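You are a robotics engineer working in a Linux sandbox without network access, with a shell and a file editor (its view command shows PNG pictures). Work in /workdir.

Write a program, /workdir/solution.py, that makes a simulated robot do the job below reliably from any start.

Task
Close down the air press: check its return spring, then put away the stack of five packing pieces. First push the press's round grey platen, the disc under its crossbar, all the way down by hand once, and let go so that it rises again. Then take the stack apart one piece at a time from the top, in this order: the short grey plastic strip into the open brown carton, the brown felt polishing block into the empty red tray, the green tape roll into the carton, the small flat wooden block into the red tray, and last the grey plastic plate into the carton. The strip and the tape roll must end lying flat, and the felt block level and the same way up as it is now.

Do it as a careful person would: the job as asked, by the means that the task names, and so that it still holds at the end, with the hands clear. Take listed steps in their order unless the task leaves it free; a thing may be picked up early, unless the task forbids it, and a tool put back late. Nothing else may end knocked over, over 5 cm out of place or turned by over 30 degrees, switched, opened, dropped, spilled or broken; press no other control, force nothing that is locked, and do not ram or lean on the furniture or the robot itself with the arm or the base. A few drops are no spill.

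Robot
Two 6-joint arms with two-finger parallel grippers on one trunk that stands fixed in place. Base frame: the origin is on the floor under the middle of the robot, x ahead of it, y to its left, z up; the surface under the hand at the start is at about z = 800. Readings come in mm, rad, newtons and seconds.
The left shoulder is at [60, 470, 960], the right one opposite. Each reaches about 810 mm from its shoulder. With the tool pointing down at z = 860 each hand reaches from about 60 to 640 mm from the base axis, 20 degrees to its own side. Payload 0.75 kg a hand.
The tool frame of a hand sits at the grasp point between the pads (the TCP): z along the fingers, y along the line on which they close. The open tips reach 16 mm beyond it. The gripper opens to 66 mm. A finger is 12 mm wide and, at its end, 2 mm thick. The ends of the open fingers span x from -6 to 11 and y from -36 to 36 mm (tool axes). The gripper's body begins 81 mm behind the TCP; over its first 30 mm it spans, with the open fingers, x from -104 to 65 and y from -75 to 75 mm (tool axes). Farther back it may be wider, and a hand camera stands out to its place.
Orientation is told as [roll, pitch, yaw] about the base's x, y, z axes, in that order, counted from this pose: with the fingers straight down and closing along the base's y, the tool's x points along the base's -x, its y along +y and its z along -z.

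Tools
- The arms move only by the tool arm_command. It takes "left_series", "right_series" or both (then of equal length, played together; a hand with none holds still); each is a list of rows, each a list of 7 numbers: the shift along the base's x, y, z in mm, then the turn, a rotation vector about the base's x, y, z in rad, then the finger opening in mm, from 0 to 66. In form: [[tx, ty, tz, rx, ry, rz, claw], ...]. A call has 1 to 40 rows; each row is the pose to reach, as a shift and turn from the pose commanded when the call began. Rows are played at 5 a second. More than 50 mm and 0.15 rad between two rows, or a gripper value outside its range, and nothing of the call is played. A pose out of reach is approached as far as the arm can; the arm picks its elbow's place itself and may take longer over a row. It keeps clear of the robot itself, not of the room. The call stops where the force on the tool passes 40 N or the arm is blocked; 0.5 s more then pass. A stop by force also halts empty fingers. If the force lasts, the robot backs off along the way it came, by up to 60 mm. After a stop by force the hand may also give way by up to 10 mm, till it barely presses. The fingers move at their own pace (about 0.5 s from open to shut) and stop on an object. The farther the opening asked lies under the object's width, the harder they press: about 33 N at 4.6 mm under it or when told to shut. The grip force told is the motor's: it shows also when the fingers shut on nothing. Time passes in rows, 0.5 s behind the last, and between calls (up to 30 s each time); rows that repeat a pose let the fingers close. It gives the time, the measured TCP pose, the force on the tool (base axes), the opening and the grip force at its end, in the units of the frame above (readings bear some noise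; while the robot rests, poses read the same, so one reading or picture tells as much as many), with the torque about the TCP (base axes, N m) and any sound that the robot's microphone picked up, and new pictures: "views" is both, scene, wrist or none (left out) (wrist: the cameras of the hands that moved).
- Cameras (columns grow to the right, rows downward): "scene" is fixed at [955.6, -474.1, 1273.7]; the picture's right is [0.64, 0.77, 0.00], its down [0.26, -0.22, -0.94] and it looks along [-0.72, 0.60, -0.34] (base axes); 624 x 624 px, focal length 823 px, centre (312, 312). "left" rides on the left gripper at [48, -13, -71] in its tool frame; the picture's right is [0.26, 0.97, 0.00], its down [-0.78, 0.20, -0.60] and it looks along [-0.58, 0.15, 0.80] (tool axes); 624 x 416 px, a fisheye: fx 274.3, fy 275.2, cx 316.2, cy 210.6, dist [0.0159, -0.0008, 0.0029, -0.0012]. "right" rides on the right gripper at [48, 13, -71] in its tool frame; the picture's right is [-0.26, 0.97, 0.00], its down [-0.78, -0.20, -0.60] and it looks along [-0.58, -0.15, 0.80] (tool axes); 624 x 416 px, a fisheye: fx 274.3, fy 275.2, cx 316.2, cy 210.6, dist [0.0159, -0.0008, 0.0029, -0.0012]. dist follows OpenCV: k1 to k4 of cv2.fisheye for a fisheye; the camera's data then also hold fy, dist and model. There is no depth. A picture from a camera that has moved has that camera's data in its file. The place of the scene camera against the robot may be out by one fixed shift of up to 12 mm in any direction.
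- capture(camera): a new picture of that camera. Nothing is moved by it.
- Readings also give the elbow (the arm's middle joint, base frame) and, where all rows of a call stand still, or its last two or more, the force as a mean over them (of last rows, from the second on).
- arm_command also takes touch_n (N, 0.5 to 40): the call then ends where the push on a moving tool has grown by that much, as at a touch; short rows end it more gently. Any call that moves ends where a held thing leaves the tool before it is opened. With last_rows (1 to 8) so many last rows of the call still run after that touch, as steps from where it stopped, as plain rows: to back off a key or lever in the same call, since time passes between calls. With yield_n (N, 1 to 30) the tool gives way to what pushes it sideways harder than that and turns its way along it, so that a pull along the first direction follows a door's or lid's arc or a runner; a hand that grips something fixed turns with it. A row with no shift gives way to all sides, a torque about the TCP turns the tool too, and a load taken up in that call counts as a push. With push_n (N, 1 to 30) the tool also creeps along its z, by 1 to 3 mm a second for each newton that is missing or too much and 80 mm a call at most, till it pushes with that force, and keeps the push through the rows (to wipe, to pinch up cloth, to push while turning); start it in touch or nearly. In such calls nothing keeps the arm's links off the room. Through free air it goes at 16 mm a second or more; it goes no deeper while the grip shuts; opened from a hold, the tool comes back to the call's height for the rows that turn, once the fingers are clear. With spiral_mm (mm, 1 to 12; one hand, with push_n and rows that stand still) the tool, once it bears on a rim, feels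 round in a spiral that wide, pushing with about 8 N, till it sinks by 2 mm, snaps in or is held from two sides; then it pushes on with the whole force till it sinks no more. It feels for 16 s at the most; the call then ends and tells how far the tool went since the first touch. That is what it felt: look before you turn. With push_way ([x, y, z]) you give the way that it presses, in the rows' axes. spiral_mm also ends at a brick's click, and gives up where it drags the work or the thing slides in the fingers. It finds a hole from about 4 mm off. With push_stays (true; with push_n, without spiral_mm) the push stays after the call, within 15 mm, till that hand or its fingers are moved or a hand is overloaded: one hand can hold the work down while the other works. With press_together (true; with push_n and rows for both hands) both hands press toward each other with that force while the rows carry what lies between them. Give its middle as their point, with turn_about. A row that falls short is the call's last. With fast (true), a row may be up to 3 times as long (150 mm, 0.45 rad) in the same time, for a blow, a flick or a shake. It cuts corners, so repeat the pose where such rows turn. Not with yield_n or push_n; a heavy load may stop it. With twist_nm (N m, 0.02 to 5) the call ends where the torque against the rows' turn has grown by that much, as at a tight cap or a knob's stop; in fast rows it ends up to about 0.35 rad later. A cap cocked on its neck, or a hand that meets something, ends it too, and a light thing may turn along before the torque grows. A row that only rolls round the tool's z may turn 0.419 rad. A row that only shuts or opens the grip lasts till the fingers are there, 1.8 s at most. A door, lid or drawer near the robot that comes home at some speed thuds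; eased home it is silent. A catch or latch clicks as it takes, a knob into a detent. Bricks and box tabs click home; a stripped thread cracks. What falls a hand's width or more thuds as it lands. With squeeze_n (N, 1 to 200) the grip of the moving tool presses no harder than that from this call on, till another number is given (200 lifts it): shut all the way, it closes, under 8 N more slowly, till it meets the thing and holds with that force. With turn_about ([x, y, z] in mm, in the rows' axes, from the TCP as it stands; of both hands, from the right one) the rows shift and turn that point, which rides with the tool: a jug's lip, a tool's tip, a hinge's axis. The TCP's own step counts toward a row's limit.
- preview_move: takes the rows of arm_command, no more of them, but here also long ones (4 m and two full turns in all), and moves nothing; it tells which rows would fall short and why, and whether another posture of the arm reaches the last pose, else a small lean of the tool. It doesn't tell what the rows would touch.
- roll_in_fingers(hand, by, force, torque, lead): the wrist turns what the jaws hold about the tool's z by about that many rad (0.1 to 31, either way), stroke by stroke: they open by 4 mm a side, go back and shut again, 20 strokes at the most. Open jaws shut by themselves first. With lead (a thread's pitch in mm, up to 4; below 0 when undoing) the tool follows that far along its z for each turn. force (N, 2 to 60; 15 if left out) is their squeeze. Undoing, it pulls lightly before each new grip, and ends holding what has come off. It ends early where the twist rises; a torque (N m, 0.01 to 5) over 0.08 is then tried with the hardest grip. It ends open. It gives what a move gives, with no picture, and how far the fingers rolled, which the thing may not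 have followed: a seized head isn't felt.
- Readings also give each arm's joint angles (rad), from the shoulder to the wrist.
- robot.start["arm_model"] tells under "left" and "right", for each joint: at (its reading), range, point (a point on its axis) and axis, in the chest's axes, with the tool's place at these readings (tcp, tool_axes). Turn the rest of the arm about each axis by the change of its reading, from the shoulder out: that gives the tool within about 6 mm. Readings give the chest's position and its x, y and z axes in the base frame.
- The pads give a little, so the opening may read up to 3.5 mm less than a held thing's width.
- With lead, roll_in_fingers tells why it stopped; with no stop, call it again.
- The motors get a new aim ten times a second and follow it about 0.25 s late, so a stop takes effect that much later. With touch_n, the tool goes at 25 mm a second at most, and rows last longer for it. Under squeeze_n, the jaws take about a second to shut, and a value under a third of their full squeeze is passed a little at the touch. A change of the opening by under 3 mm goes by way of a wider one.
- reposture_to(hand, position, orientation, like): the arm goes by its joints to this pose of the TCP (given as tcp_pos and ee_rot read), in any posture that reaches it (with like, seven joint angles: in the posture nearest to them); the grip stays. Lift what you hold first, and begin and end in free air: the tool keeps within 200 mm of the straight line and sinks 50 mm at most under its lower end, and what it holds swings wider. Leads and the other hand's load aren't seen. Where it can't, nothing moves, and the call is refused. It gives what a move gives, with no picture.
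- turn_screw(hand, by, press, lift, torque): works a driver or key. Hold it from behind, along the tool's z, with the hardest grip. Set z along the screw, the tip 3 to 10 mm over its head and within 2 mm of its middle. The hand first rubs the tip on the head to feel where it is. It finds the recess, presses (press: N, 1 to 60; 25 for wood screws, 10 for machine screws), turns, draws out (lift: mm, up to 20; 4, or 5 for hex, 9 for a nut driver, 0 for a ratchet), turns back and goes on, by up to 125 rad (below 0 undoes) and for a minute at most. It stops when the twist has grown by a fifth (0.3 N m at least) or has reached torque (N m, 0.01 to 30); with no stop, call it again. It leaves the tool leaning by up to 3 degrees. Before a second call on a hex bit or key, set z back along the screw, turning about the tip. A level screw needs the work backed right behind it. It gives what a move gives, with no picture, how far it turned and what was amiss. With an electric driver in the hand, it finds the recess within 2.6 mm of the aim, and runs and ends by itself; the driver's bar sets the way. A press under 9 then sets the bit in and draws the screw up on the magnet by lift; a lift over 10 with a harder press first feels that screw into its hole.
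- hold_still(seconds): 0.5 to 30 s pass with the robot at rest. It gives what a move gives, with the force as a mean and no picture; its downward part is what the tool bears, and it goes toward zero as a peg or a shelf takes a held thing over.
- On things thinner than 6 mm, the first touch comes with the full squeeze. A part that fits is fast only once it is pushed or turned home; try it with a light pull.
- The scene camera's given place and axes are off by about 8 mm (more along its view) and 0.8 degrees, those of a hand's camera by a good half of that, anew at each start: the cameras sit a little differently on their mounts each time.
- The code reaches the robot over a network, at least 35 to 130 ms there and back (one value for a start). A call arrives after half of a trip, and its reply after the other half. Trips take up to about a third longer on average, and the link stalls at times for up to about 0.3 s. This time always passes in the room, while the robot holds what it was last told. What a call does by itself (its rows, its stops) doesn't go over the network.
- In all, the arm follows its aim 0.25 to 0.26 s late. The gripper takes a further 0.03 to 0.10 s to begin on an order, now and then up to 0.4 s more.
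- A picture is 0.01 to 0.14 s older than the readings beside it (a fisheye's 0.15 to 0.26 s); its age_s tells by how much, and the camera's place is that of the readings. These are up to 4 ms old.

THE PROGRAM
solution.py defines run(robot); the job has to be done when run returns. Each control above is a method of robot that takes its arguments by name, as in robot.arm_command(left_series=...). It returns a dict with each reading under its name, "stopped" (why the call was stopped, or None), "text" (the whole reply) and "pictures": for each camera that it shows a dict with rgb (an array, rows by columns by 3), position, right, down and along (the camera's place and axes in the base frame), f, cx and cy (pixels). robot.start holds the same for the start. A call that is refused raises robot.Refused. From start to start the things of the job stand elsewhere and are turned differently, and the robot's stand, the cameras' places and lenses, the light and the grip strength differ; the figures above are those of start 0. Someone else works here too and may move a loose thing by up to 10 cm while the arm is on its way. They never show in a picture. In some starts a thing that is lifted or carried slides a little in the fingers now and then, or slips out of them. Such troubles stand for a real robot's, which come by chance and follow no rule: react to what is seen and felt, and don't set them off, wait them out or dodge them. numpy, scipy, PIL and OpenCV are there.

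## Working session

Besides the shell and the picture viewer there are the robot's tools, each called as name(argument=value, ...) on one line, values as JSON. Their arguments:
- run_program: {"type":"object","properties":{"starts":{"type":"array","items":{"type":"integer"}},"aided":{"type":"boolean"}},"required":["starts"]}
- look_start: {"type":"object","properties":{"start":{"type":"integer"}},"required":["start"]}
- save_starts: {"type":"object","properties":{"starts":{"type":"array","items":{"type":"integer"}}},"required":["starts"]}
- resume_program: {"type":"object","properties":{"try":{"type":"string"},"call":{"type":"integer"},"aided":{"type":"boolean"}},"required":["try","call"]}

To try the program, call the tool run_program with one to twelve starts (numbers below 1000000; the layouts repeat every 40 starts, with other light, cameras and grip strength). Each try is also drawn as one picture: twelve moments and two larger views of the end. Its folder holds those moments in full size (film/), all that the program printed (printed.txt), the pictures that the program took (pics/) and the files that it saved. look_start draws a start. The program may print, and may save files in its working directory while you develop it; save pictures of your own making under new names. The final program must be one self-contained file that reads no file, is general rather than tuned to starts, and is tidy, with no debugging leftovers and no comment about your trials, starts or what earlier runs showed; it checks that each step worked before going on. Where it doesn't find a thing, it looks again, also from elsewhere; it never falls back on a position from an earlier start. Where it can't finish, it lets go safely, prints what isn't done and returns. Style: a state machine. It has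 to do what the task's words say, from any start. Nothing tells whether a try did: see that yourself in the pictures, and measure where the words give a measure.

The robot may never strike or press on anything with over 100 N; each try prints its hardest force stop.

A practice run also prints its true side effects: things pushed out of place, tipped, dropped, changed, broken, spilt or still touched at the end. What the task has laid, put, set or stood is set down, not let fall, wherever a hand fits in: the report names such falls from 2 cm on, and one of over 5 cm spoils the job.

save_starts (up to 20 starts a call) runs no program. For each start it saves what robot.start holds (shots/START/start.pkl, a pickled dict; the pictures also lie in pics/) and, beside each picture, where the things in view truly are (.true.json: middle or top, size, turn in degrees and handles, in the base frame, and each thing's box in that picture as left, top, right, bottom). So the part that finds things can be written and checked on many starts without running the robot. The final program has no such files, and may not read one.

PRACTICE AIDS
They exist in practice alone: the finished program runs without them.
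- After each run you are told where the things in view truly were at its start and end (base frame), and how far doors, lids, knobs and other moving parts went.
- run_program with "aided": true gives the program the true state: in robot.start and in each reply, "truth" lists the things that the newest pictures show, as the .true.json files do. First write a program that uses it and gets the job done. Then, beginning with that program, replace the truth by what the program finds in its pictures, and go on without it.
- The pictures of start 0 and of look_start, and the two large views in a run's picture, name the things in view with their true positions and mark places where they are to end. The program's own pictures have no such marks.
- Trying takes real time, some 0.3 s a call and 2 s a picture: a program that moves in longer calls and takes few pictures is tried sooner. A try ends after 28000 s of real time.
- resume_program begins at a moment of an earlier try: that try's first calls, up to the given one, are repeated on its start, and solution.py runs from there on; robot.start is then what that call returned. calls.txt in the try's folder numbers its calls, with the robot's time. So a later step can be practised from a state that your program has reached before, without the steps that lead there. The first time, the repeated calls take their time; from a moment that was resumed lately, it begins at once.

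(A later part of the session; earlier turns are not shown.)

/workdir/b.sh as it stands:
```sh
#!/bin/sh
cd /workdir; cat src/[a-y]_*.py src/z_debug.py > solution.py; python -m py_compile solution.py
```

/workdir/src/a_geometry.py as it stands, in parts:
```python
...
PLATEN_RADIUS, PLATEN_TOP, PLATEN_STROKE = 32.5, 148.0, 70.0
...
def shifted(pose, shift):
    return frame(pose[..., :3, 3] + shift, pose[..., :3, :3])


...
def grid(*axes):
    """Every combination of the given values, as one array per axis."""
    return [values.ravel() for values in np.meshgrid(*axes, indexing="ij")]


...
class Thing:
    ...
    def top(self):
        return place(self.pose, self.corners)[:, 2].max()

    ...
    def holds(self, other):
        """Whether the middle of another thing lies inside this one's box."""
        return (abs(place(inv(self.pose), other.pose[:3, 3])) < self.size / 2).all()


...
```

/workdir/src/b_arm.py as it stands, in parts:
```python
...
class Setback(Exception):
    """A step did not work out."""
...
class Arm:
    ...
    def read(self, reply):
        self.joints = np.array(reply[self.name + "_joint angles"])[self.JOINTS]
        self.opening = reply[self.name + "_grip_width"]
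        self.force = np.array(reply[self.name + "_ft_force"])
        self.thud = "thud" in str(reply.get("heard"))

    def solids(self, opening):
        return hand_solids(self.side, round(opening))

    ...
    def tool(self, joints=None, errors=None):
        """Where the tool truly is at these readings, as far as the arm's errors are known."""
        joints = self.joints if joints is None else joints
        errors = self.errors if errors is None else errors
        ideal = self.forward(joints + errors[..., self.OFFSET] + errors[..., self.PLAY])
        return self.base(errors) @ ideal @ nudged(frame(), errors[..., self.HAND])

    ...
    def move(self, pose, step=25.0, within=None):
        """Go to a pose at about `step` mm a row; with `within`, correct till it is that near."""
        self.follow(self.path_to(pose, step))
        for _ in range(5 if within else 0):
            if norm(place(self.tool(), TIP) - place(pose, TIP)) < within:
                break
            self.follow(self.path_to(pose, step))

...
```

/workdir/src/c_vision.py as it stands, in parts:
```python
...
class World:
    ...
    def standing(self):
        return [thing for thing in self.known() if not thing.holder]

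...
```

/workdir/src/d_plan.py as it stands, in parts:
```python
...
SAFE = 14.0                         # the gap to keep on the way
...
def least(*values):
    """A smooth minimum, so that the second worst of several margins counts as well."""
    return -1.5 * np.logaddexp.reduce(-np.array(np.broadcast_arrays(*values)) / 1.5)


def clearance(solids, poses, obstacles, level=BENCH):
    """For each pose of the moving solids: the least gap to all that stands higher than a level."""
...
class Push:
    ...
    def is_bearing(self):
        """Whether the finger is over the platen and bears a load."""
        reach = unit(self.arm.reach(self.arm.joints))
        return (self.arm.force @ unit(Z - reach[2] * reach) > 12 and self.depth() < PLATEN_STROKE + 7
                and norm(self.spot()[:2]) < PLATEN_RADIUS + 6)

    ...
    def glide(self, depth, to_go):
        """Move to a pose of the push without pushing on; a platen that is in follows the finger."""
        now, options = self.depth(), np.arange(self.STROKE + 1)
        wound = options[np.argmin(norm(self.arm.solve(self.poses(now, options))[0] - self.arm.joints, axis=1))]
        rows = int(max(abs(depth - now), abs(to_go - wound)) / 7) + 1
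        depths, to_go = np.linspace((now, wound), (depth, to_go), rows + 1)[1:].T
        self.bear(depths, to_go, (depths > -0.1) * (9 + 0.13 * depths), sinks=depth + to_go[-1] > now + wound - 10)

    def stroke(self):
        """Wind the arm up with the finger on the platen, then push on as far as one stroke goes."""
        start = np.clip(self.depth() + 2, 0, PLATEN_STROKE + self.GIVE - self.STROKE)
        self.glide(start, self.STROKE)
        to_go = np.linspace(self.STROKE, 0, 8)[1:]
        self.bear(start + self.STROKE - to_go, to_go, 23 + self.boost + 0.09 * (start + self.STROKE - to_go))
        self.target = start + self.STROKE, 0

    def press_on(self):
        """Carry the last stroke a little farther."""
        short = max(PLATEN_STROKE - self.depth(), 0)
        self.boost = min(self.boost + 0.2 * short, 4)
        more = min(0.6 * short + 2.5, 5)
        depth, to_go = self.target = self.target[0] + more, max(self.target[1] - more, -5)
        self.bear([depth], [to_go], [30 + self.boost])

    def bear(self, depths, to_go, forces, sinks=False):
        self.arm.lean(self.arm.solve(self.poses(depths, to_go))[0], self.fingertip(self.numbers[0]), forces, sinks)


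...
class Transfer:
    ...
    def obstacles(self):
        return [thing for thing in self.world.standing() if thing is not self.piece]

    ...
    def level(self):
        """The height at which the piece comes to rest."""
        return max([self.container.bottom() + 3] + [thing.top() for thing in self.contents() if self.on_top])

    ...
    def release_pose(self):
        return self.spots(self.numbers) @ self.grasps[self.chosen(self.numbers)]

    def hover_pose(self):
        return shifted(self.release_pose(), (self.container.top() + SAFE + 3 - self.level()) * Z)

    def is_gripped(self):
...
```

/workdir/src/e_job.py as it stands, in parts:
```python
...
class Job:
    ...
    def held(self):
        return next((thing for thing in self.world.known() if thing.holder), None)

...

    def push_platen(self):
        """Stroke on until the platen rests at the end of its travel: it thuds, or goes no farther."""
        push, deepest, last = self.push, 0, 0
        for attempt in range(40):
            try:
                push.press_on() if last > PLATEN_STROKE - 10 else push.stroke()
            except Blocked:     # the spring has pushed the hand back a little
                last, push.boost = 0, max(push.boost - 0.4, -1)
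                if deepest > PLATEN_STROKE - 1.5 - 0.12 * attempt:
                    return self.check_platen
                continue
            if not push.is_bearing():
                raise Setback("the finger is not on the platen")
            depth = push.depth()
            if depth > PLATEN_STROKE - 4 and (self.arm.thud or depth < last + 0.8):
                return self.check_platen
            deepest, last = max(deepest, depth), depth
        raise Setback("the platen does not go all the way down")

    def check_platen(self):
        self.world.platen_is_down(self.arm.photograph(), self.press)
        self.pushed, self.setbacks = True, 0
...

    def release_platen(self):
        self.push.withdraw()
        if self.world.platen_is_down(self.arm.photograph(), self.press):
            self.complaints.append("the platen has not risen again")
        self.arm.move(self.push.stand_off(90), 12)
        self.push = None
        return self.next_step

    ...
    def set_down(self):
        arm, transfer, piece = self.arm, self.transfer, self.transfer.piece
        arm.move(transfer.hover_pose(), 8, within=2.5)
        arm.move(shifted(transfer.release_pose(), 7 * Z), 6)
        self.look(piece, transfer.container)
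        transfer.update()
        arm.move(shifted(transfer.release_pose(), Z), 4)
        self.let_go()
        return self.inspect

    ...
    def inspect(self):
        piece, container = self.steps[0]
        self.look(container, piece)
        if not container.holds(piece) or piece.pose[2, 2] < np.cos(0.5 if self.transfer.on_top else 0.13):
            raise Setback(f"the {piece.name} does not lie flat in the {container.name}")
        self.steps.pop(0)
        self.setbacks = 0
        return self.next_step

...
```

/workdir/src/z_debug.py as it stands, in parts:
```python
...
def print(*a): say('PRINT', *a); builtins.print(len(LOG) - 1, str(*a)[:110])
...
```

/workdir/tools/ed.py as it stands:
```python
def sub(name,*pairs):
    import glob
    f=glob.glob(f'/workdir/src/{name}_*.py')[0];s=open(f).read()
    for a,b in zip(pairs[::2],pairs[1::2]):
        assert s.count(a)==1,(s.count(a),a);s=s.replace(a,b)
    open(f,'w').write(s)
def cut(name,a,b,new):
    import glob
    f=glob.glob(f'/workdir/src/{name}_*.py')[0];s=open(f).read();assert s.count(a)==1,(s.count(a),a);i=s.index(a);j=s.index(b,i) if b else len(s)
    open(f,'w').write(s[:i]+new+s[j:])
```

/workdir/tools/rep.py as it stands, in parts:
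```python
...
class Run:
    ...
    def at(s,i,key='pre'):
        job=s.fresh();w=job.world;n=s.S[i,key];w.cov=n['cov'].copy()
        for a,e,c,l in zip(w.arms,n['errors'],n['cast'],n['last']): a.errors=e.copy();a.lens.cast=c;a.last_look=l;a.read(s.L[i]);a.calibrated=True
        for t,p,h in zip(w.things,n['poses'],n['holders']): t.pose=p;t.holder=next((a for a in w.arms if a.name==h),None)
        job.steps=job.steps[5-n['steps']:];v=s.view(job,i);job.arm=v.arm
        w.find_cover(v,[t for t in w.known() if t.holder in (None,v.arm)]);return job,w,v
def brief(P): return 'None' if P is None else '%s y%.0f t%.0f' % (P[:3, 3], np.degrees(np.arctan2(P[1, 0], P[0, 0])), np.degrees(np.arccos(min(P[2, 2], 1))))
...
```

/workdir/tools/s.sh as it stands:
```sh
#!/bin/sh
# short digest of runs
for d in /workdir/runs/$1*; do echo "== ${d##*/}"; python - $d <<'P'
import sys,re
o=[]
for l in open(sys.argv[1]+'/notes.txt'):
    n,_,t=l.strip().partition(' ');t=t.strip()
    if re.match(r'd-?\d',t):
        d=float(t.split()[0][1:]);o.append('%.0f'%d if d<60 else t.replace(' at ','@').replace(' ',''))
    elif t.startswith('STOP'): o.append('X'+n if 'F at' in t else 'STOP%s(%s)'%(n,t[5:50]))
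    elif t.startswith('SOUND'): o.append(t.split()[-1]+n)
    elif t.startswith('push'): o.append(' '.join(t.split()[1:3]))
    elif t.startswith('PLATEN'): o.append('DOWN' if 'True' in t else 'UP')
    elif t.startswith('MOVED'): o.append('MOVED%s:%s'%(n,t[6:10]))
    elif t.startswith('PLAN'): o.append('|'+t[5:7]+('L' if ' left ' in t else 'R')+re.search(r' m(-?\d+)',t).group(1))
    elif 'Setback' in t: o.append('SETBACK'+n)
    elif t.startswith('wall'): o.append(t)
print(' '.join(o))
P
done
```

```bash
cd /workdir && cat > tmp/e.py <<'E'
from ed import *
cut('d','    def stroke(self):','    def press_on(self):','''    def stroke(self):
        """Wind the arm up with the finger on the platen, then push on as far as one stroke goes."""
        start = np.clip(self.depth() + 2, 0, PLATEN_STROKE - 20)
        end = min(start + self.STROKE, PLATEN_STROKE + self.GIVE)
        self.glide(start, end - start)
        depths = np.linspace(start, end, int((end - start) / 6) + 2)[1:]
        self.bear(depths, end - depths, 23 + self.boost + 0.09 * depths)
        self.target = end, 0

''')
sub('d','''    def hover_pose(self):
        return shifted(self.release_pose(), (self.container.top() + SAFE + 3 - self.level()) * Z)
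''','''    def rim_pose(self):
        """Over the spot, with the piece's underside just below the container's rim."""
        return shifted(self.release_pose(), max(self.container.top() - 6 - self.level(), 7) * Z)

    def entry_pose(self):
        """As far beside the rim pose as gives the most room for passing the rim."""
        shifts = np.stack(grid(*[np.linspace(-10, 10, 9)] * 2, [0]), 1)
        poses = shifted(self.rim_pose(), shifts)
        gaps = least(clearance(self.arm.solids(self.width), poses, self.obstacles()),
                     clearance(self.piece.body, poses @ self.piece.pose, self.obstacles()), SAFE)
        return poses[np.argmax(gaps - 0.2 * norm(shifts, axis=1))]

    def hover_pose(self):
        return shifted(self.entry_pose(), (SAFE + 9) * Z)
''')
cut('e','    def push_platen(self):','    def release_platen(self):','''    def push_platen(self):
        """Stroke on until the platen has made its whole travel, or nearly so and goes no farther."""
        push, deepest, last, stops = self.push, 0, 0, 0
        for _ in range(40):
            try:
                push.press_on() if last > PLATEN_STROKE - 10 else push.stroke()
            except Blocked:     # the spring has pushed the hand back a little
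                last, push.boost, stops = 0, max(push.boost - 0.4, -1), stops + 1
                self.pushed = deepest > PLATEN_STROKE - min(1 + 0.5 * stops, 4)
            else:
                if not push.is_bearing():
                    raise Setback("the finger is not on the platen")
                depth = push.depth()
                self.pushed = depth > PLATEN_STROKE - (4 if depth < last + 0.8 else 0.5)
                deepest, last = max(deepest, depth), depth
            if self.pushed:
                self.setbacks = 0
                return self.release_platen
        raise Setback("the platen does not go all the way down")

''')
sub('e','''        arm.move(shifted(transfer.release_pose(), 7 * Z), 6)
''','''        arm.move(transfer.entry_pose(), 6)
        arm.move(transfer.rim_pose(), 6, within=2)
        arm.move(shifted(transfer.release_pose(), 7 * Z), 6)
''','np.cos(0.5 if self.transfer.on_top else 0.13)','np.cos(0.25 if self.transfer.on_top else 0.13)')
sub('b','''        self.thud = "thud" in str(reply.get("heard"))
''','')
E
PYTHONPATH=tools python tmp/e.py; ./b.sh; grep -h -B3 -A2 MOVED runs/035_start10/notes.txt | cut -c1-170
```

```text
91  look ca:73/73 ta:376/442 wo:179/203 pl!50/143 pr:64/163 [ 3.  -2.1 -0.9 -0.2 -1.4  0.4]
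93  look ca:357/358 st:55/96 ta:390/441 pl:49/80 pr:71/153 [ 3.  -2.2 -0.8 -0.  -1.7  0.5]
97  look ca:299/319 st:344/493 ta:262/452 [ 2.7 -2.1 -0.8  0.2 -2.6  0.7]
101 MOVED carton [393.   25.  822.4] y165 t0
101  look ca:476/477 ta:257/300 pl:45/70 pr:83/158
101  laid [419.1  38.3 814.5] y174 t0 off [ 0.8 -0.2  2.4  0.  -0.  -0.7] gaps [5.7 9.1] t284
--
113  look re:52/93 ca:128/151 st:88/97 fe:128/208 ta:60/75 wo:430/433 pl!59/341 [-2.7  0.2  1.1  0.7  0.5 -0. ]
116  look re:640/640 fe:156/160 wo:397/434 pl:143/201 [-2.5  0.1  1.   0.9  0.2 -0.2]
120  look re:654/668 fe:237/493 wo:430/432 pl:102/166 [-2.9  0.1  1.1  0.7  0.5 -0.2]
124 MOVED red tray [ 327.  -299.3  815.9] y-166 t0
124  look re:654/656 fe:438/451 wo:327/327 pl:171/233
124  laid [ 300. -289.  806.] y64 t0 off [ 2.   3.4 -0.5 -0.3  0.3  0.1] gaps [11.  11.9] t336
```

run_program(starts=[43,52,59,42,48,14,28,15])

```text
start 43: the program ran to its end; ended at 890 s after 335 calls; force stops 2, the hardest at 42 N; side effects: none; picture: runs/041_start43/film.png
truly, at the start (base frame, mm): press platen middle [701.0, -93.0, 946.0], slid to -0.0 (shut 0.0, open 70.0); short grey plastic strip middle [410.0, -80.0, 882.0], turned -90.0 degrees; coaster carton middle [466.0, 76.0, 822.0], turned -171.0 degrees; felt polishing block middle [410.0, -80.0, 858.0], turned -90.0 degrees; red parts tray middle [349.0, -269.0, 816.0], turned 163.0 degrees; insulating tape middle [410.0, -80.0, 832.0], turned -90.0 degrees; wooden packing piece middle [410.0, -80.0, 819.0], turned -90.0 degrees; grey plastic plate middle [410.0, -80.0, 807.0], turned -90.0 degrees; clamp pad middle [577.0, -184.0, 830.0], slid to -0.0 (shut 0.0, open 30.0); pine blank middle [622.0, 197.0, 834.0], turned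 -88.0 degrees
truly, at the end (base frame, mm): short grey plastic strip middle [453.0, 62.0, 812.0], turned -25.0 degrees; coaster carton middle [466.0, 72.0, 822.0], turned -171.0 degrees; felt polishing block middle [374.0, -258.0, 820.0], turned -66.0 degrees; red parts tray middle [347.0, -264.0, 816.0], turned 164.0 degrees; insulating tape middle [477.0, 100.0, 813.0], turned -5.0 degrees; wooden packing piece middle [319.0, -273.0, 808.0], turned 112.0 degrees; grey plastic plate middle [465.0, 86.0, 830.0], turned -171.0 degrees; clear acrylic offcut middle [494.0, -454.0, 755.0], turned -108.0 degrees; long grey plastic bar middle [570.0, -531.0, 809.0], turned -90.0 degrees
truly, parts that move: press platen slides from 0 (shut) to 70 (open) mm: -0 at the start, -0 to 66.4 on the way, -0 at the end; clamp pad slides from 0 (shut) to 30 (open) mm: -0 at the start, -0 to -0 on the way, -0 at the end; fittings drawer slides from 0 (shut) to 340 (open) mm: 0 at the start, 0 to 0 on the way, 0 at the end; transfer pusher slides from 0 (shut) to 122 (open) mm: -0 at the start, -0 to -0 on the way, -0 at the end; packing drawer slides from 0 (shut) to 340 (open) mm: 0 at the start, 0 to 0 on the way, 0 at the end; black vacuum lever turns from -25 (shut) to 25 (open) degrees: -25 at the start, -25 to -25 on the way, -25 at the end; yellow clamp lever turns from -25 (shut) to 25 (open) degrees: -25 at the start, -25 to -25 on the way, -25 at the end
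103 Setback in 'inspect': the tape roll does not lie flat in the carton
128 Setback in 'inspect': the tape roll is not seen where it should be
144 Setback in 'reach': the tape roll is not seen where it should be
183 Setback in 'inspect': the tape roll does not lie flat in the carton
254 Setback in 'inspect': the plate does not lie flat in the carton
261 Setback in 'reach': the plate is not seen where it should be
297 Setback in 'inspect': the plate is not seen where it should be
335 The job is done.

start 52: the program ran to its end; ended at 431 s after 162 calls; force stops 2, the hardest at 40 N; side effects: none; picture: runs/041_start52/film.png
truly, at the start (base frame, mm): press platen middle [701.0, -93.0, 946.0], slid to -0.0 (shut 0.0, open 70.0); short grey plastic strip middle [410.0, -80.0, 882.0], turned -90.0 degrees; coaster carton middle [431.0, 130.0, 822.0], turned 83.0 degrees; felt polishing block middle [410.0, -80.0, 858.0], turned -90.0 degrees; red parts tray middle [378.0, -245.0, 816.0], turned -113.0 degrees; insulating tape middle [410.0, -80.0, 832.0], turned -90.0 degrees; wooden packing piece middle [410.0, -80.0, 819.0], turned -90.0 degrees; grey plastic plate middle [410.0, -80.0, 807.0], turned -90.0 degrees; clamp pad middle [577.0, -184.0, 830.0], slid to -0.0 (shut 0.0, open 30.0); pine blank middle [622.0, 197.0, 834.0], turned -88.0 degrees
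truly, at the end (base frame, mm): press platen middle [701.0, -93.0, 946.0], slid to -0.0 (shut 0.0, open 70.0); short grey plastic strip middle [427.0, 154.0, 812.0], turned 10.0 degrees; coaster carton middle [429.0, 129.0, 822.0], turned 83.0 degrees; felt polishing block middle [356.0, -265.0, 820.0], turned 129.0 degrees; red parts tray middle [378.0, -245.0, 816.0], turned -113.0 degrees; insulating tape middle [447.0, 107.0, 813.0], turned -99.0 degrees; wooden packing piece middle [402.0, -218.0, 808.0], turned 157.0 degrees; grey plastic plate middle [437.0, 128.0, 830.0], turned -104.0 degrees; clear acrylic offcut middle [494.0, -454.0, 755.0], turned -108.0 degrees; long grey plastic bar middle [570.0, -531.0, 809.0], turned -90.0 degrees
truly, parts that move: press platen slides from 0 (shut) to 70 (open) mm: -0 at the start, -0 to 69.8 on the way, -0 at the end; clamp pad slides from 0 (shut) to 30 (open) mm: -0 at the start, -0 to -0 on the way, -0 at the end; fittings drawer slides from 0 (shut) to 340 (open) mm: 0 at the start, 0 to 0 on the way, 0 at the end; transfer pusher slides from 0 (shut) to 122 (open) mm: -0 at the start, -0 to -0 on the way, -0 at the end; packing drawer slides from 0 (shut) to 340 (open) mm: 0 at the start, 0 to 0 on the way, 0 at the end; black vacuum lever turns from -25 (shut) to 25 (open) degrees: -25 at the start, -25 to -25 on the way, -25 at the end
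162 The job is done.

start 59: the program ran to its end; ended at 607 s after 249 calls; force stops 5, the hardest at 40 N; side effects: carton was pushed out of place; picture: runs/041_start59/film.png
truly, at the start (base frame, mm): press platen middle [751.0, -193.0, 946.0], slid to -0.0 (shut 0.0, open 70.0); short grey plastic strip middle [460.0, -180.0, 882.0], turned -90.0 degrees; coaster carton middle [496.0, -3.0, 822.0], turned -35.0 degrees; felt polishing block middle [460.0, -180.0, 858.0], turned -90.0 degrees; red parts tray middle [377.0, -316.0, 816.0], turned -168.0 degrees; insulating tape middle [460.0, -180.0, 832.0], turned -90.0 degrees; wooden packing piece middle [460.0, -180.0, 819.0], turned -90.0 degrees; grey plastic plate middle [460.0, -180.0, 807.0], turned -90.0 degrees; clamp pad middle [627.0, -284.0, 830.0], slid to -0.0 (shut 0.0, open 30.0)
truly, at the end (base frame, mm): press platen middle [751.0, -193.0, 946.0], slid to -0.0 (shut 0.0, open 70.0); short grey plastic strip middle [472.0, -6.0, 812.0], turned -137.0 degrees; coaster carton middle [447.0, 30.0, 822.0], turned -44.0 degrees; felt polishing block middle [351.0, -307.0, 820.0], turned 69.0 degrees; red parts tray middle [378.0, -314.0, 816.0], turned -168.0 degrees; insulating tape middle [446.0, 42.0, 813.0], turned 116.0 degrees; wooden packing piece middle [407.0, -320.0, 808.0], turned 72.0 degrees; grey plastic plate middle [451.0, 30.0, 830.0], turned 43.0 degrees
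truly, parts that move: press platen slides from 0 (shut) to 70 (open) mm: -0 at the start, -0 to 70 on the way, -0 at the end; clamp pad slides from 0 (shut) to 30 (open) mm: -0 at the start, -0 to -0 on the way, -0 at the end; fittings drawer slides from 0 (shut) to 340 (open) mm: 0 at the start, 0 to 0 on the way, 0 at the end; tools drawer slides from 0 (shut) to 340 (open) mm: 0 at the start, 0 to 0 on the way, 0 at the end; transfer pusher slides from 0 (shut) to 122 (open) mm: -0 at the start, -0 to -0 on the way, -0 at the end; packing drawer slides from 0 (shut) to 340 (open) mm: 0 at the start, 0 to 0 on the way, 0 at the end
115 Setback in 'inspect': the tape roll is not seen where it should be
153 Setback in 'inspect': the tape roll does not lie flat in the carton
174 Setback in 'inspect': the tape roll does not lie flat in the carton
249 The job is done.

start 42: the program ran to its end; ended at 374 s after 141 calls; force stops 0; side effects: none; picture: runs/041_start42/film.png
truly, at the start (base frame, mm): press platen middle [701.0, -143.0, 946.0], slid to -0.0 (shut 0.0, open 70.0); short grey plastic strip middle [410.0, -130.0, 882.0], turned -90.0 degrees; coaster carton middle [448.0, 25.0, 822.0], turned -31.0 degrees; felt polishing block middle [410.0, -130.0, 858.0], turned -90.0 degrees; red parts tray middle [387.0, -280.0, 816.0], turned 0.0 degrees; insulating tape middle [410.0, -130.0, 832.0], turned -90.0 degrees; wooden packing piece middle [410.0, -130.0, 819.0], turned -90.0 degrees; grey plastic plate middle [410.0, -130.0, 807.0], turned -90.0 degrees; clamp pad middle [577.0, -234.0, 830.0], slid to -0.0 (shut 0.0, open 30.0); pine blank middle [622.0, 147.0, 834.0], turned -88.0 degrees
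truly, at the end (base frame, mm): press platen middle [701.0, -143.0, 946.0], slid to -0.0 (shut 0.0, open 70.0); short grey plastic strip middle [465.0, 11.0, 812.0], turned -144.0 degrees; coaster carton middle [448.0, 26.0, 822.0], turned -32.0 degrees; felt polishing block middle [415.0, -294.0, 820.0], turned 48.0 degrees; red parts tray middle [387.0, -280.0, 816.0], turned 0.0 degrees; insulating tape middle [443.0, 53.0, 813.0], turned 50.0 degrees; wooden packing piece middle [359.0, -267.0, 808.0], turned -130.0 degrees; grey plastic plate middle [447.0, 32.0, 830.0], turned -122.0 degrees; clear acrylic offcut middle [494.0, -504.0, 755.0], turned -108.0 degrees
truly, parts that move: press platen slides from 0 (shut) to 70 (open) mm: -0 at the start, -0 to 70 on the way, -0 at the end; clamp pad slides from 0 (shut) to 30 (open) mm: -0 at the start, -0 to -0 on the way, -0 at the end; fittings drawer slides from 0 (shut) to 340 (open) mm: 0 at the start, 0 to 0 on the way, 0 at the end; transfer pusher slides from 0 (shut) to 122 (open) mm: -0 at the start, -0 to -0 on the way, -0 at the end; packing drawer slides from 0 (shut) to 340 (open) mm: 0 at the start, 0 to 0 on the way, 0 at the end
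141 The job is done.

start 48: the program ran to its end; ended at 427 s after 161 calls; force stops 2, the hardest at 40 N; side effects: none; picture: runs/041_start48/film.png
truly, at the start (base frame, mm): press platen middle [651.0, -93.0, 946.0], slid to -0.0 (shut 0.0, open 70.0); short grey plastic strip middle [360.0, -80.0, 882.0], turned -90.0 degrees; coaster carton middle [405.0, 84.0, 822.0], turned 6.0 degrees; felt polishing block middle [360.0, -80.0, 858.0], turned -90.0 degrees; red parts tray middle [324.0, -254.0, 816.0], turned -157.0 degrees; insulating tape middle [360.0, -80.0, 832.0], turned -90.0 degrees; wooden packing piece middle [360.0, -80.0, 819.0], turned -90.0 degrees; grey plastic plate middle [360.0, -80.0, 807.0], turned -90.0 degrees; clamp pad middle [527.0, -184.0, 830.0], slid to -0.0 (shut 0.0, open 30.0); black suction head middle [653.0, -345.0, 885.0], turned -90.0 degrees; grooved pine coaster middle [669.0, -214.0, 864.0], turned -90.0 degrees; cork scrap middle [627.0, -439.0, 879.0], turned -90.0 degrees; pine blank middle [572.0, 197.0, 834.0], turned -88.0 degrees; transfer pusher middle [681.0, -319.0, 873.0], slid to -0.0 (shut 0.0, open 122.0); clear acrylic offcut middle [444.0, -454.0, 755.0], turned -108.0 degrees; pine blank middle [571.0, 197.0, 822.0], turned -88.0 degrees
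truly, at the end (base frame, mm): press platen middle [651.0, -93.0, 946.0], slid to -0.0 (shut 0.0, open 70.0); short grey plastic strip middle [415.0, 62.0, 812.0], turned -11.0 degrees; coaster carton middle [408.0, 84.0, 822.0], turned 5.0 degrees; felt polishing block middle [353.0, -253.0, 820.0], turned 87.0 degrees; red parts tray middle [324.0, -250.0, 816.0], turned -157.0 degrees; insulating tape middle [424.0, 105.0, 813.0], turned 41.0 degrees; wooden packing piece middle [297.0, -256.0, 808.0], turned -94.0 degrees; grey plastic plate middle [417.0, 86.0, 830.0], turned -73.0 degrees; clear acrylic offcut middle [444.0, -454.0, 755.0], turned -108.0 degrees; long grey plastic bar middle [520.0, -531.0, 809.0], turned -90.0 degrees; mill door middle [474.0, -823.0, 1110.0], turned to 0.0 degrees (shut 0.0, open 110.0); pine blank middle [569.0, 312.0, 834.0], turned -89.0 degrees; cork scrap middle [627.0, -439.0, 879.0], turned -90.0 degrees; pine blank middle [570.0, 314.0, 822.0], turned -90.0 degrees
truly, parts that move: press platen slides from 0 (shut) to 70 (open) mm: -0 at the start, -0 to 67.6 on the way, -0 at the end; clamp pad slides from 0 (shut) to 30 (open) mm: -0 at the start, -0 to -0 on the way, -0 at the end; transfer pusher slides from 0 (shut) to 122 (open) mm: -0 at the start, -0 to -0 on the way, -0 at the end; fittings drawer slides from 0 (shut) to 340 (open) mm: 0 at the start, 0 to 0 on the way, 0 at the end; mill door turns from 0 (shut) to 110 (open) degrees: 0 at the start, 0 to 0 on the way, 0 at the end; black vacuum lever turns from -25 (shut) to 25 (open) degrees: -25 at the start, -25 to -25 on the way, -25 at the end
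161 The job is done.

start 14: the program ran to its end; ended at 708 s after 238 calls; force stops 2, the hardest at 40 N; side effects: carton was pushed out of place; picture: runs/041_start14/film.png
truly, at the start (base frame, mm): press platen middle [701.0, -143.0, 946.0], slid to -0.0 (shut 0.0, open 70.0); short grey plastic strip middle [410.0, -130.0, 882.0], turned -90.0 degrees; coaster carton middle [452.0, 58.0, 822.0], turned -109.0 degrees; felt polishing block middle [410.0, -130.0, 858.0], turned -90.0 degrees; red parts tray middle [392.0, -300.0, 816.0], turned -114.0 degrees; insulating tape middle [410.0, -130.0, 832.0], turned -90.0 degrees; wooden packing piece middle [410.0, -130.0, 819.0], turned -90.0 degrees; grey plastic plate middle [410.0, -130.0, 807.0], turned -90.0 degrees; clamp pad middle [577.0, -234.0, 830.0], slid to -0.0 (shut 0.0, open 30.0); pine blank middle [622.0, 147.0, 834.0], turned -88.0 degrees; pine blank middle [621.0, 147.0, 822.0], turned -88.0 degrees
truly, at the end (base frame, mm): press platen middle [701.0, -143.0, 946.0], slid to -0.0 (shut 0.0, open 70.0); short grey plastic strip middle [513.0, 62.0, 812.0], turned -63.0 degrees; coaster carton middle [551.0, 75.0, 822.0], turned -144.0 degrees; felt polishing block middle [397.0, -326.0, 820.0], turned -170.0 degrees; red parts tray middle [392.0, -300.0, 816.0], turned -114.0 degrees; insulating tape middle [450.0, 10.0, 809.0], turned 174.0 degrees; wooden packing piece middle [365.0, -134.0, 819.0], turned -94.0 degrees; grey plastic plate middle [384.0, -133.0, 807.0], turned -92.0 degrees; clear acrylic offcut middle [494.0, -504.0, 755.0], turned -108.0 degrees
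truly, parts that move: press platen slides from 0 (shut) to 70 (open) mm: -0 at the start, -0 to 66.7 on the way, -0 at the end; clamp pad slides from 0 (shut) to 30 (open) mm: -0 at the start, -0 to -0 on the way, -0 at the end; fittings drawer slides from 0 (shut) to 340 (open) mm: 0 at the start, 0 to 0 on the way, 0 at the end; transfer pusher slides from 0 (shut) to 122 (open) mm: -0 at the start, -0 to -0 on the way, -0 at the end; packing drawer slides from 0 (shut) to 340 (open) mm: 0 at the start, 0 to 0 on the way, 0 at the end
107 Setback in 'inspect': the tape roll is not seen where it should be
130 Setback in 'survey': not found: tape roll
167 Setback in 'set_down': stopped in row 15 (right hand): the force on the tool passed its limit at 40 N (the rea
184 Setback in 'grasp': the fingers did not close on the tape roll
224 Setback in 'inspect': the tape roll does not lie flat in the carton
235 Setback in 'reach': the tape roll is not seen where it should be
238 Not done: the tape roll is not laid in the carton; the wooden block is not laid in the red tray; the plate is

start 28: the program ran to its end; ended at 465 s after 178 calls; force stops 13, the hardest at 46 N; side effects: none; picture: runs/041_start28/film.png
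truly, at the start (base frame, mm): press platen middle [701.0, -93.0, 946.0], slid to -0.0 (shut 0.0, open 70.0); short grey plastic strip middle [410.0, -80.0, 882.0], turned -90.0 degrees; coaster carton middle [437.0, 65.0, 822.0], turned -52.0 degrees; felt polishing block middle [410.0, -80.0, 858.0], turned -90.0 degrees; red parts tray middle [373.0, -236.0, 816.0], turned -80.0 degrees; insulating tape middle [410.0, -80.0, 832.0], turned -90.0 degrees; wooden packing piece middle [410.0, -80.0, 819.0], turned -90.0 degrees; grey plastic plate middle [410.0, -80.0, 807.0], turned -90.0 degrees; clamp pad middle [577.0, -184.0, 830.0], slid to -0.0 (shut 0.0, open 30.0)
truly, at the end (base frame, mm): press platen middle [701.0, -93.0, 946.0], slid to -0.0 (shut 0.0, open 70.0); short grey plastic strip middle [427.0, 95.0, 812.0], turned -128.0 degrees; coaster carton middle [441.0, 74.0, 822.0], turned -50.0 degrees; felt polishing block middle [389.0, -259.0, 820.0], turned -143.0 degrees; red parts tray middle [373.0, -236.0, 816.0], turned -80.0 degrees; insulating tape middle [471.0, 73.0, 813.0], turned -43.0 degrees; wooden packing piece middle [358.0, -200.0, 808.0], turned 10.0 degrees; grey plastic plate middle [452.0, 66.0, 830.0], turned -126.0 degrees; clear acrylic offcut middle [494.0, -454.0, 755.0], turned -108.0 degrees
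truly, parts that move: press platen slides from 0 (shut) to 70 (open) mm: -0 at the start, -0 to 67.9 on the way, -0 at the end; clamp pad slides from 0 (shut) to 30 (open) mm: -0 at the start, -0 to -0 on the way, -0 at the end; fittings drawer slides from 0 (shut) to 340 (open) mm: 0 at the start, 0 to 0 on the way, 0 at the end; transfer pusher slides from 0 (shut) to 122 (open) mm: -0 at the start, -0 to -0 on the way, -0 at the end; packing drawer slides from 0 (shut) to 340 (open) mm: 0 at the start, 0 to 0 on the way, 0 at the end
51 Setback in 'release_platen': the finger does not come off the platen
178 The job is done.

start 15: the program ran to its end; ended at 417 s after 159 calls; force stops 2, the hardest at 40 N; side effects: none; picture: runs/041_start15/film.png
truly, at the start (base frame, mm): press platen middle [651.0, -93.0, 946.0], slid to -0.0 (shut 0.0, open 70.0); short grey plastic strip middle [360.0, -80.0, 882.0], turned -90.0 degrees; coaster carton middle [386.0, 65.0, 822.0], turned 135.0 degrees; felt polishing block middle [360.0, -80.0, 858.0], turned -90.0 degrees; red parts tray middle [329.0, -277.0, 816.0], turned 178.0 degrees; insulating tape middle [360.0, -80.0, 832.0], turned -90.0 degrees; wooden packing piece middle [360.0, -80.0, 819.0], turned -90.0 degrees; grey plastic plate middle [360.0, -80.0, 807.0], turned -90.0 degrees; clamp pad middle [527.0, -184.0, 830.0], slid to -0.0 (shut 0.0, open 30.0); pine blank middle [572.0, 197.0, 834.0], turned -88.0 degrees; pine blank middle [571.0, 197.0, 822.0], turned -88.0 degrees; pine blank middle [572.0, 197.0, 810.0], turned -90.0 degrees; black suction head middle [653.0, -345.0, 885.0], turned -90.0 degrees; blue parts box middle [570.0, 255.0, 822.0], turned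 -90.0 degrees; fittings drawer middle [356.0, -7.0, 675.0], slid to 0.0 (shut 0.0, open 340.0)
truly, at the end (base frame, mm): press platen middle [651.0, -93.0, 946.0], slid to -0.0 (shut 0.0, open 70.0); short grey plastic strip middle [382.0, 89.0, 812.0], turned -111.0 degrees; coaster carton middle [401.0, 79.0, 822.0], turned 136.0 degrees; felt polishing block middle [355.0, -292.0, 820.0], turned 55.0 degrees; red parts tray middle [329.0, -277.0, 816.0], turned 178.0 degrees; insulating tape middle [429.0, 81.0, 813.0], turned -51.0 degrees; wooden packing piece middle [301.0, -269.0, 808.0], turned 56.0 degrees; grey plastic plate middle [410.0, 78.0, 830.0], turned 19.0 degrees; clear acrylic offcut middle [444.0, -454.0, 755.0], turned -108.0 degrees; long grey plastic bar middle [520.0, -531.0, 809.0], turned -90.0 degrees; green cork tray middle [565.0, 465.0, 809.0], turned -90.0 degrees; mill door middle [474.0, -823.0, 1110.0], turned to 0.0 degrees (shut 0.0, open 110.0); pine blank middle [569.0, 312.0, 834.0], turned -89.0 degrees; cork scrap middle [627.0, -439.0, 879.0], turned -90.0 degrees
truly, parts that move: press platen slides from 0 (shut) to 70 (open) mm: -0 at the start, -0 to 68 on the way, -0 at the end; clamp pad slides from 0 (shut) to 30 (open) mm: -0 at the start, -0 to -0 on the way, -0 at the end; fittings drawer slides from 0 (shut) to 340 (open) mm: 0 at the start, 0 to 0 on the way, 0 at the end; transfer pusher slides from 0 (shut) to 122 (open) mm: -0 at the start, -0 to -0 on the way, -0 at the end; mill door turns from 0 (shut) to 110 (open) degrees: 0 at the start, 0 to 0 on the way, 0 at the end
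159 The job is done.
```

```bash
cd /workdir; tools/s.sh 041; sed -n '/PLAN tape/,/Setback/p' runs/041_start14/notes.txt | head -12 | cut -c1-170;  sed -n '/PLAN tape/,/Setback/p' runs/041_start43/notes.txt | head -12 | cut -c1-170; cat tools/t21.py
```

```text
== 041_start14
right 3.2 -0 32 33 d68.6@-12,25F-4,25 thud34 d68.5@-13,25F8,29 51 22 -46 UP |stR3 |feR8 |taR1 MOVED102:cart X105 MOVED107:cart SETBACK107 thud120 SETBACK130 |taR-4 MOVED152:tape MOVED155:cart MOVED157:cart MOVED166:tape MOVED166:cart X167 SETBACK167 |taR-5 SETBACK184 |taR-4 MOVED189:tape |taR-10 MOVED204:cart MOVED215:tape MOVED215:cart MOVED224:cart MOVED224:tape SETBACK224 |taL2 SETBACK235 wall robot 1193 all 1387 cpu 114
== 041_start15
right 3.4 -1 39 39 X32 35 X34 39 thud36 d68.2@-8,23F4,26 d68.7@-9,23F-17,29 46 13 -43 UP |stR4 |feR8 |taL5 |woR9 |plL5 MOVED154:cart MOVED158:cart wall robot 643 all 803 cpu 77
== 041_start28
right -5.6 -2 37 35 X32 thud32 43 d65.9@-11,27F-7,35 X35 X36 X37 39 X39 X40 46 d67.0@-13,28F17,32 X43 37 X45 X46 X47 STOP48(stopped in row 12 (right hand): the arm was b) X49 X50 X51 SETBACK51 |stR3 |feR8 |taL3 |woR8 |plR4 MOVED177:cart wall robot 713 all 869 cpu 77
== 041_start42
right 2.7 -0 39 38 thud32 d71.1@-13,24F5,29 48 18 -44 UP |stR4 |feR8 MOVED69:red  |taR2 |woR9 |plR4 wall robot 569 all 726 cpu 74
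== 041_start43
right -2.0 -0 41 41 X32 48 d68.3@-2,29F2,28 X35 thud35 42 -41 UP |stL2 |feR8 |taL2 SETBACK103 |taL4 MOVED122:cart STOP124(reach 6) SETBACK128 |taL9 SETBACK144 |taL6 SETBACK183 |taL6 |woR9 MOVED233:red  |plL7 MOVED250:cart MOVED254:cart MOVED254:plat SETBACK254 |plL7 MOVED259:plat |plL7 SETBACK261 |plL7 SETBACK297 |plL0 wall robot 1392 all 1608 cpu 132
== 041_start48
right 3.8 1 28 27 d62.9@-13,24F-3,26 X33 52 X35 44 thud37 d69.8@-11,24F8,28 48 15 -45 UP |stL3 |feR8 |taL3 MOVED117:cart |woR9 MOVED138:red  |plL5 wall robot 656 all 822 cpu 78
== 041_start52
right -3.6 -0 X30 28 X32 20 57 46 d66.8@-2,27F-18,27 thud37 d70.4@-3,34F-18,34 39 -48 UP |stL1 |feR8 |taL5 |woR9 |plR2 wall robot 638 all 798 cpu 75
== 041_start59
right -0.2 1 34 35 X32 28 57 X35 X36 X37 27 d62.6@-9,26F-14,26 X40 49 thud42 d71.3@-9,28F10,30 46 15 -41 UP |stR4 |feR8 |taR1 MOVED111:cart MOVED115:cart SETBACK115 |taL0 MOVED149:cart SETBACK153 |taL7 SETBACK174 |taL7 |woR9 |plR7 wall robot 935 all 1112 cpu 93
82 PLAN tape roll right w12 m1.2 [ 417.2 -108.8  845.6] y-30 t26
84  look re:172/192 ca:143/143 fe:130/216 ta:398/399 pl:179/239 pr:74/76
86  look re:156/177 ca:142/142 fe:113/204 ta:384/399 pl:205/289 pr:69/77
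88  grasp w15.0 miss [-1.5 -1.1 -2.6]
90  look re:154/189 ca:144/144 fe:122/213 ta:326/340 wo:201/221 pl:245/359 [ 3.2  0.5 -2.5  0.9 -1.1 -0.1]
92  look ca:208/239 st:53/63 ta:358/360 [ 3.6  0.3 -1.8  0.2 -4.4  0.2]
102 MOVED carton [513.  146.1 822.4] y131 t0
102  look ca:56/134 ta:221/325 [ 2.6  0.1 -3.1  1.5 -3.  -0. ]
105 STOP stopped in row 10 (right hand): F at 40 N  10
107 MOVED carton [569.7  48.2 822.4] y158 t0
107  look ca:167/229 ta!3/355
107 PRINT Setback in 'inspect': the tape roll is not seen where it should be
83 PLAN tape roll left w12 m2.3 [380.8 -86.3 845.4] y-76 t26
85  look re:199/208 ta:385/387 pl:227/277 pr:180/235
88  look re:194/207 ta:397/401 pl:253/286 pr:210/261
90  grasp w14.8 miss [-0.2 -1.2  0.8]
92  look re:160/174 ta:329/362 wo:144/192 pl:304/340 pr:296/334 [ 0.2 -2.6 -1.5 -0.1 -1.   0.4]
94  look re:133/155 ca:452/456 st:127/163 fe:66/66 ta:300/339 wo:183/193 pl:101/112 pr:374/430 [-0.7 -2.7  0.9 -0.2 -9.1  0.1]
99  look re:58/58 ca:342/428 st:77/111 ta:137/171 pr:156/185 [-0.8 -2.7  0.6 -0.4 -9.3  0.1]
103  look re:79/79 ca:405/431 st:151/182 ta:322/360 wo:71/76 pl:65/66 pr:311/389
103 PRINT Setback in 'inspect': the tape roll does not lie flat in the carton
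105 PLAN tape roll left w12 m4.8 [460.4  87.1 829.3] y-76 t15
107  look ca:435/459 st:149/155 ta:304/341 pr:109/109
109  look ca:450/505 st:123/133 ta:290/351 pr:110/110
# set-down traces: piece position in container frame at each call (errors as of the following look)
exec(open('/workdir/tools/rep.py').read().split("if __name__")[0])
import re
for d in sorted(glob.glob('runs/'+sys.argv[1])):
    R=Run(d[5:])
    for l in open(d+'/notes.txt'):
        if ' laid ' not in l: continue
        e=int(l.split()[0])
        if e not in R.pics: continue
        k=R.pics.index(e);h,lo=R.pics[k-2],R.pics[k-1]
        job,w,v=R.at(h,'post');a=v.arm;p=job.held();c=job.steps[0][1]
        if len(sys.argv)>2 and p.name[:2] not in sys.argv[2:]: continue
        j2,w2,v2=R.at(lo,'post');p2=j2.held();c2=j2.steps[0][1]
        out=[];ref=None
        for i in range(h,e):
            a.read(R.L[i]);q=(a.tool()@p.pose)[:3,3]
            out.append(q)
        ref=out[lo-h-2].copy();ref[2]=800
        seen=(c.pose@inv(c2.pose)@v2.arm.tool()@p2.pose)[:3,3]-out[lo-h]
        print(d[14:],p.name[:2],a.name[0],h,' '.join('%.0f,%.0f,%.0f'%tuple(q-ref) for j,q in enumerate(out) if j!=lo-h),'| seen',seen,'cont',(c2.pose-c.pose)[:2,3],re.search(r'gaps (.*)\]',l).group(1))
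```

```bash
cd /workdir && python tools/rep.py 041_start14 92 102p 102 107p; cat > tools/t31.py <<'E'
# trace: held piece pose per call
exec(open('/workdir/tools/rep.py').read().split("if __name__")[0])
R=Run(sys.argv[1]);h,e=map(int,sys.argv[2:4]);job,w,v=R.at(h,'post');a=v.arm;p=job.held();c=job.steps[0][1]
for t in w.standing(): print(t.name[:5],brief(t.pose),end='; ')
print()
for i in range(h,e+1):
    a.read(R.L[i]);P=a.tool()@p.pose
    print(i,len(R.L[i]['args'][a.name+'_series']),brief(P),'F',a.force.round(),'w%.1f'%a.opening,'gaps',[ '%s%.1f/%.1f'%(t.name[:2],clearance(p.body,P[None],[t],700)[0],clearance(a.solids(a.opening),a.tool()[None],[t],700)[0]) for t in w.standing() if t is c or c.holds(t)])
E
python tools/t31.py 041_start14 92 107; python tools/t31.py 041_start43 94 103
```

```text
red t [ 388.  -302.4  815.9] y-114 t0; carto [448.9  57.6 822.4] y161 t0; strip [474.2  52.4 811.8] y56 t1; felt  [ 392.6 -327.3  821.6] y10 t3; woode [ 407. -130.  819.] y90 t0; plate [ 406.3 -131.6  807.4] y90 t0; press [ 698.8 -144.6  800. ] y-0 t0; 
92 2 [417.8  47.4 869.7] y-178 t3 F [4. 4. 5.] w14.8 gaps ['ca13.2/15.0', 'st30.0/30.0']
93 5 [417.6  42.9 870.6] y-178 t0 F [-14. -24.  -2.] w14.8 gaps ['ca16.2/15.4', 'st30.0/30.0']
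94 6 [417.8  45.  853.5] y-178 t0 F [ 4.  4. 10.] w14.8 gaps ['ca-0.1/0.7', 'st24.1/30.0']
95 5 [410.6  53.9 853.7] y-179 t1 F [-11. -21.   4.] w14.8 gaps ['ca-0.9/4.4', 'st24.5/30.0']
96 3 [407.8  56.6 853.2] y-179 t1 F [-5. -9.  8.] w14.8 gaps ['ca-1.3/2.7', 'st23.9/30.0']
97 3 [397.8  58.7 844.3] y-178 t1 F [-3. -1.  5.] w14.8 gaps ['ca-9.2/0.9', 'st26.0/30.0']
98 4 [407.5  52.3 845.7] y-178 t0 F [13. 23.  2.] w14.8 gaps ['ca-8.6/3.7', 'st16.7/30.0']
99 3 [409.4  51.5 846.8] y-179 t1 F [ -6. -10.  -6.] w14.8 gaps ['ca-7.7/4.8', 'st18.1/30.0']
100 3 [408.9  53.1 849. ] y-179 t0 F [ -7. -10.  -6.] w14.5 gaps ['ca-5.5/3.8', 'st20.0/30.0']
101 7 [410.9  59.9 840.6] y-179 t2 F [ 3.  8. 22.] w15.0 gaps ['ca-5.7/4.1', 'st16.1/30.0']
102 2 [411.3  60.6 841. ] y-178 t3 F [ 2.  6. 22.] w15.0 gaps ['ca-6.0/4.6', 'st16.0/30.0']
103 31 [452.8  81.  841.4] y-171 t3 F [ 5. 17. 23.] w15.0 gaps ['ca1.3/12.1', 'st10.1/30.0']
104 6 [459.7  69.6 817.8] y-171 t1 F [13. 23. 13.] w23.0 gaps ['ca5.1/7.2', 'st-7.6/10.9']
105 10 [449.9  45.8 838. ] y-172 t4 F [13. 18.  2.] w21.0 gaps ['ca13.9/16.1', 'st5.9/17.6']
106 5 [456.7  65.3 893.1] y-171 t2 F [14. 18. -3.] w21.0 gaps ['ca30.0/30.0', 'st30.0/30.0']
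107 2 [456.7  65.3 893.1] y-171 t2 F [14. 17. -3.] w21.0 gaps ['ca30.0/30.0', 'st30.0/30.0']
red t [ 343.7 -272.2  816. ] y-17 t0; carto [462.3  74.8 822.5] y-171 t0; strip [469.6  52.4 811.4] y175 t1; felt  [ 371.  -265.   821.3] y113 t2; woode [405.8 -82.5 818.9] y91 t0; plate [405.6 -82.  807.4] y90 t0; press [697.5 -95.7 800. ] y-0 t0; 
94 2 [472.9  84.3 874.1] y113 t8 F [ 14. -16.  -4.] w13.4 gaps ['ca19.2/30.0', 'st30.0/30.0']
95 10 [470.3  87.  871.6] y106 t0 F [-15.  15.  -2.] w13.4 gaps ['ca17.0/30.0', 'st30.0/30.0']
96 6 [470.7  87.3 849.9] y106 t0 F [ 2. -4.  6.] w13.4 gaps ['ca14.5/25.8', 'st20.6/25.8']
97 5 [478.4  97.4 849.8] y106 t0 F [ 16. -16.  -3.] w13.4 gaps ['ca5.8/26.9', 'st20.6/25.9']
98 8 [477.3  98.5 818.6] y106 t0 F [ 3. -3.  6.] w13.4 gaps ['ca4.5/12.1', 'st6.3/11.7']
99 2 [477.3  98.5 818.6] y106 t0 F [ 2. -3.  5.] w13.4 gaps ['ca4.5/12.1', 'st6.3/11.7']
100 10 [479.5  96.8 815.2] y102 t0 F [-14.  14.   3.] w13.4 gaps ['ca3.0/8.7', 'st4.9/10.6']
101 6 [479.6  96.  814.3] y101 t0 F [-10.   7.   2.] w21.4 gaps ['ca2.2/7.8', 'st4.1/9.1']
102 10 [480.4  96.7 878.9] y101 t0 F [ -2.   1. -10.] w21.4 gaps ['ca24.3/30.0', 'st30.0/30.0']
103 2 [480.4  96.7 878.9] y101 t0 F [-2. -0. -9.] w21.4 gaps ['ca24.3/30.0', 'st30.0/30.0']
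```

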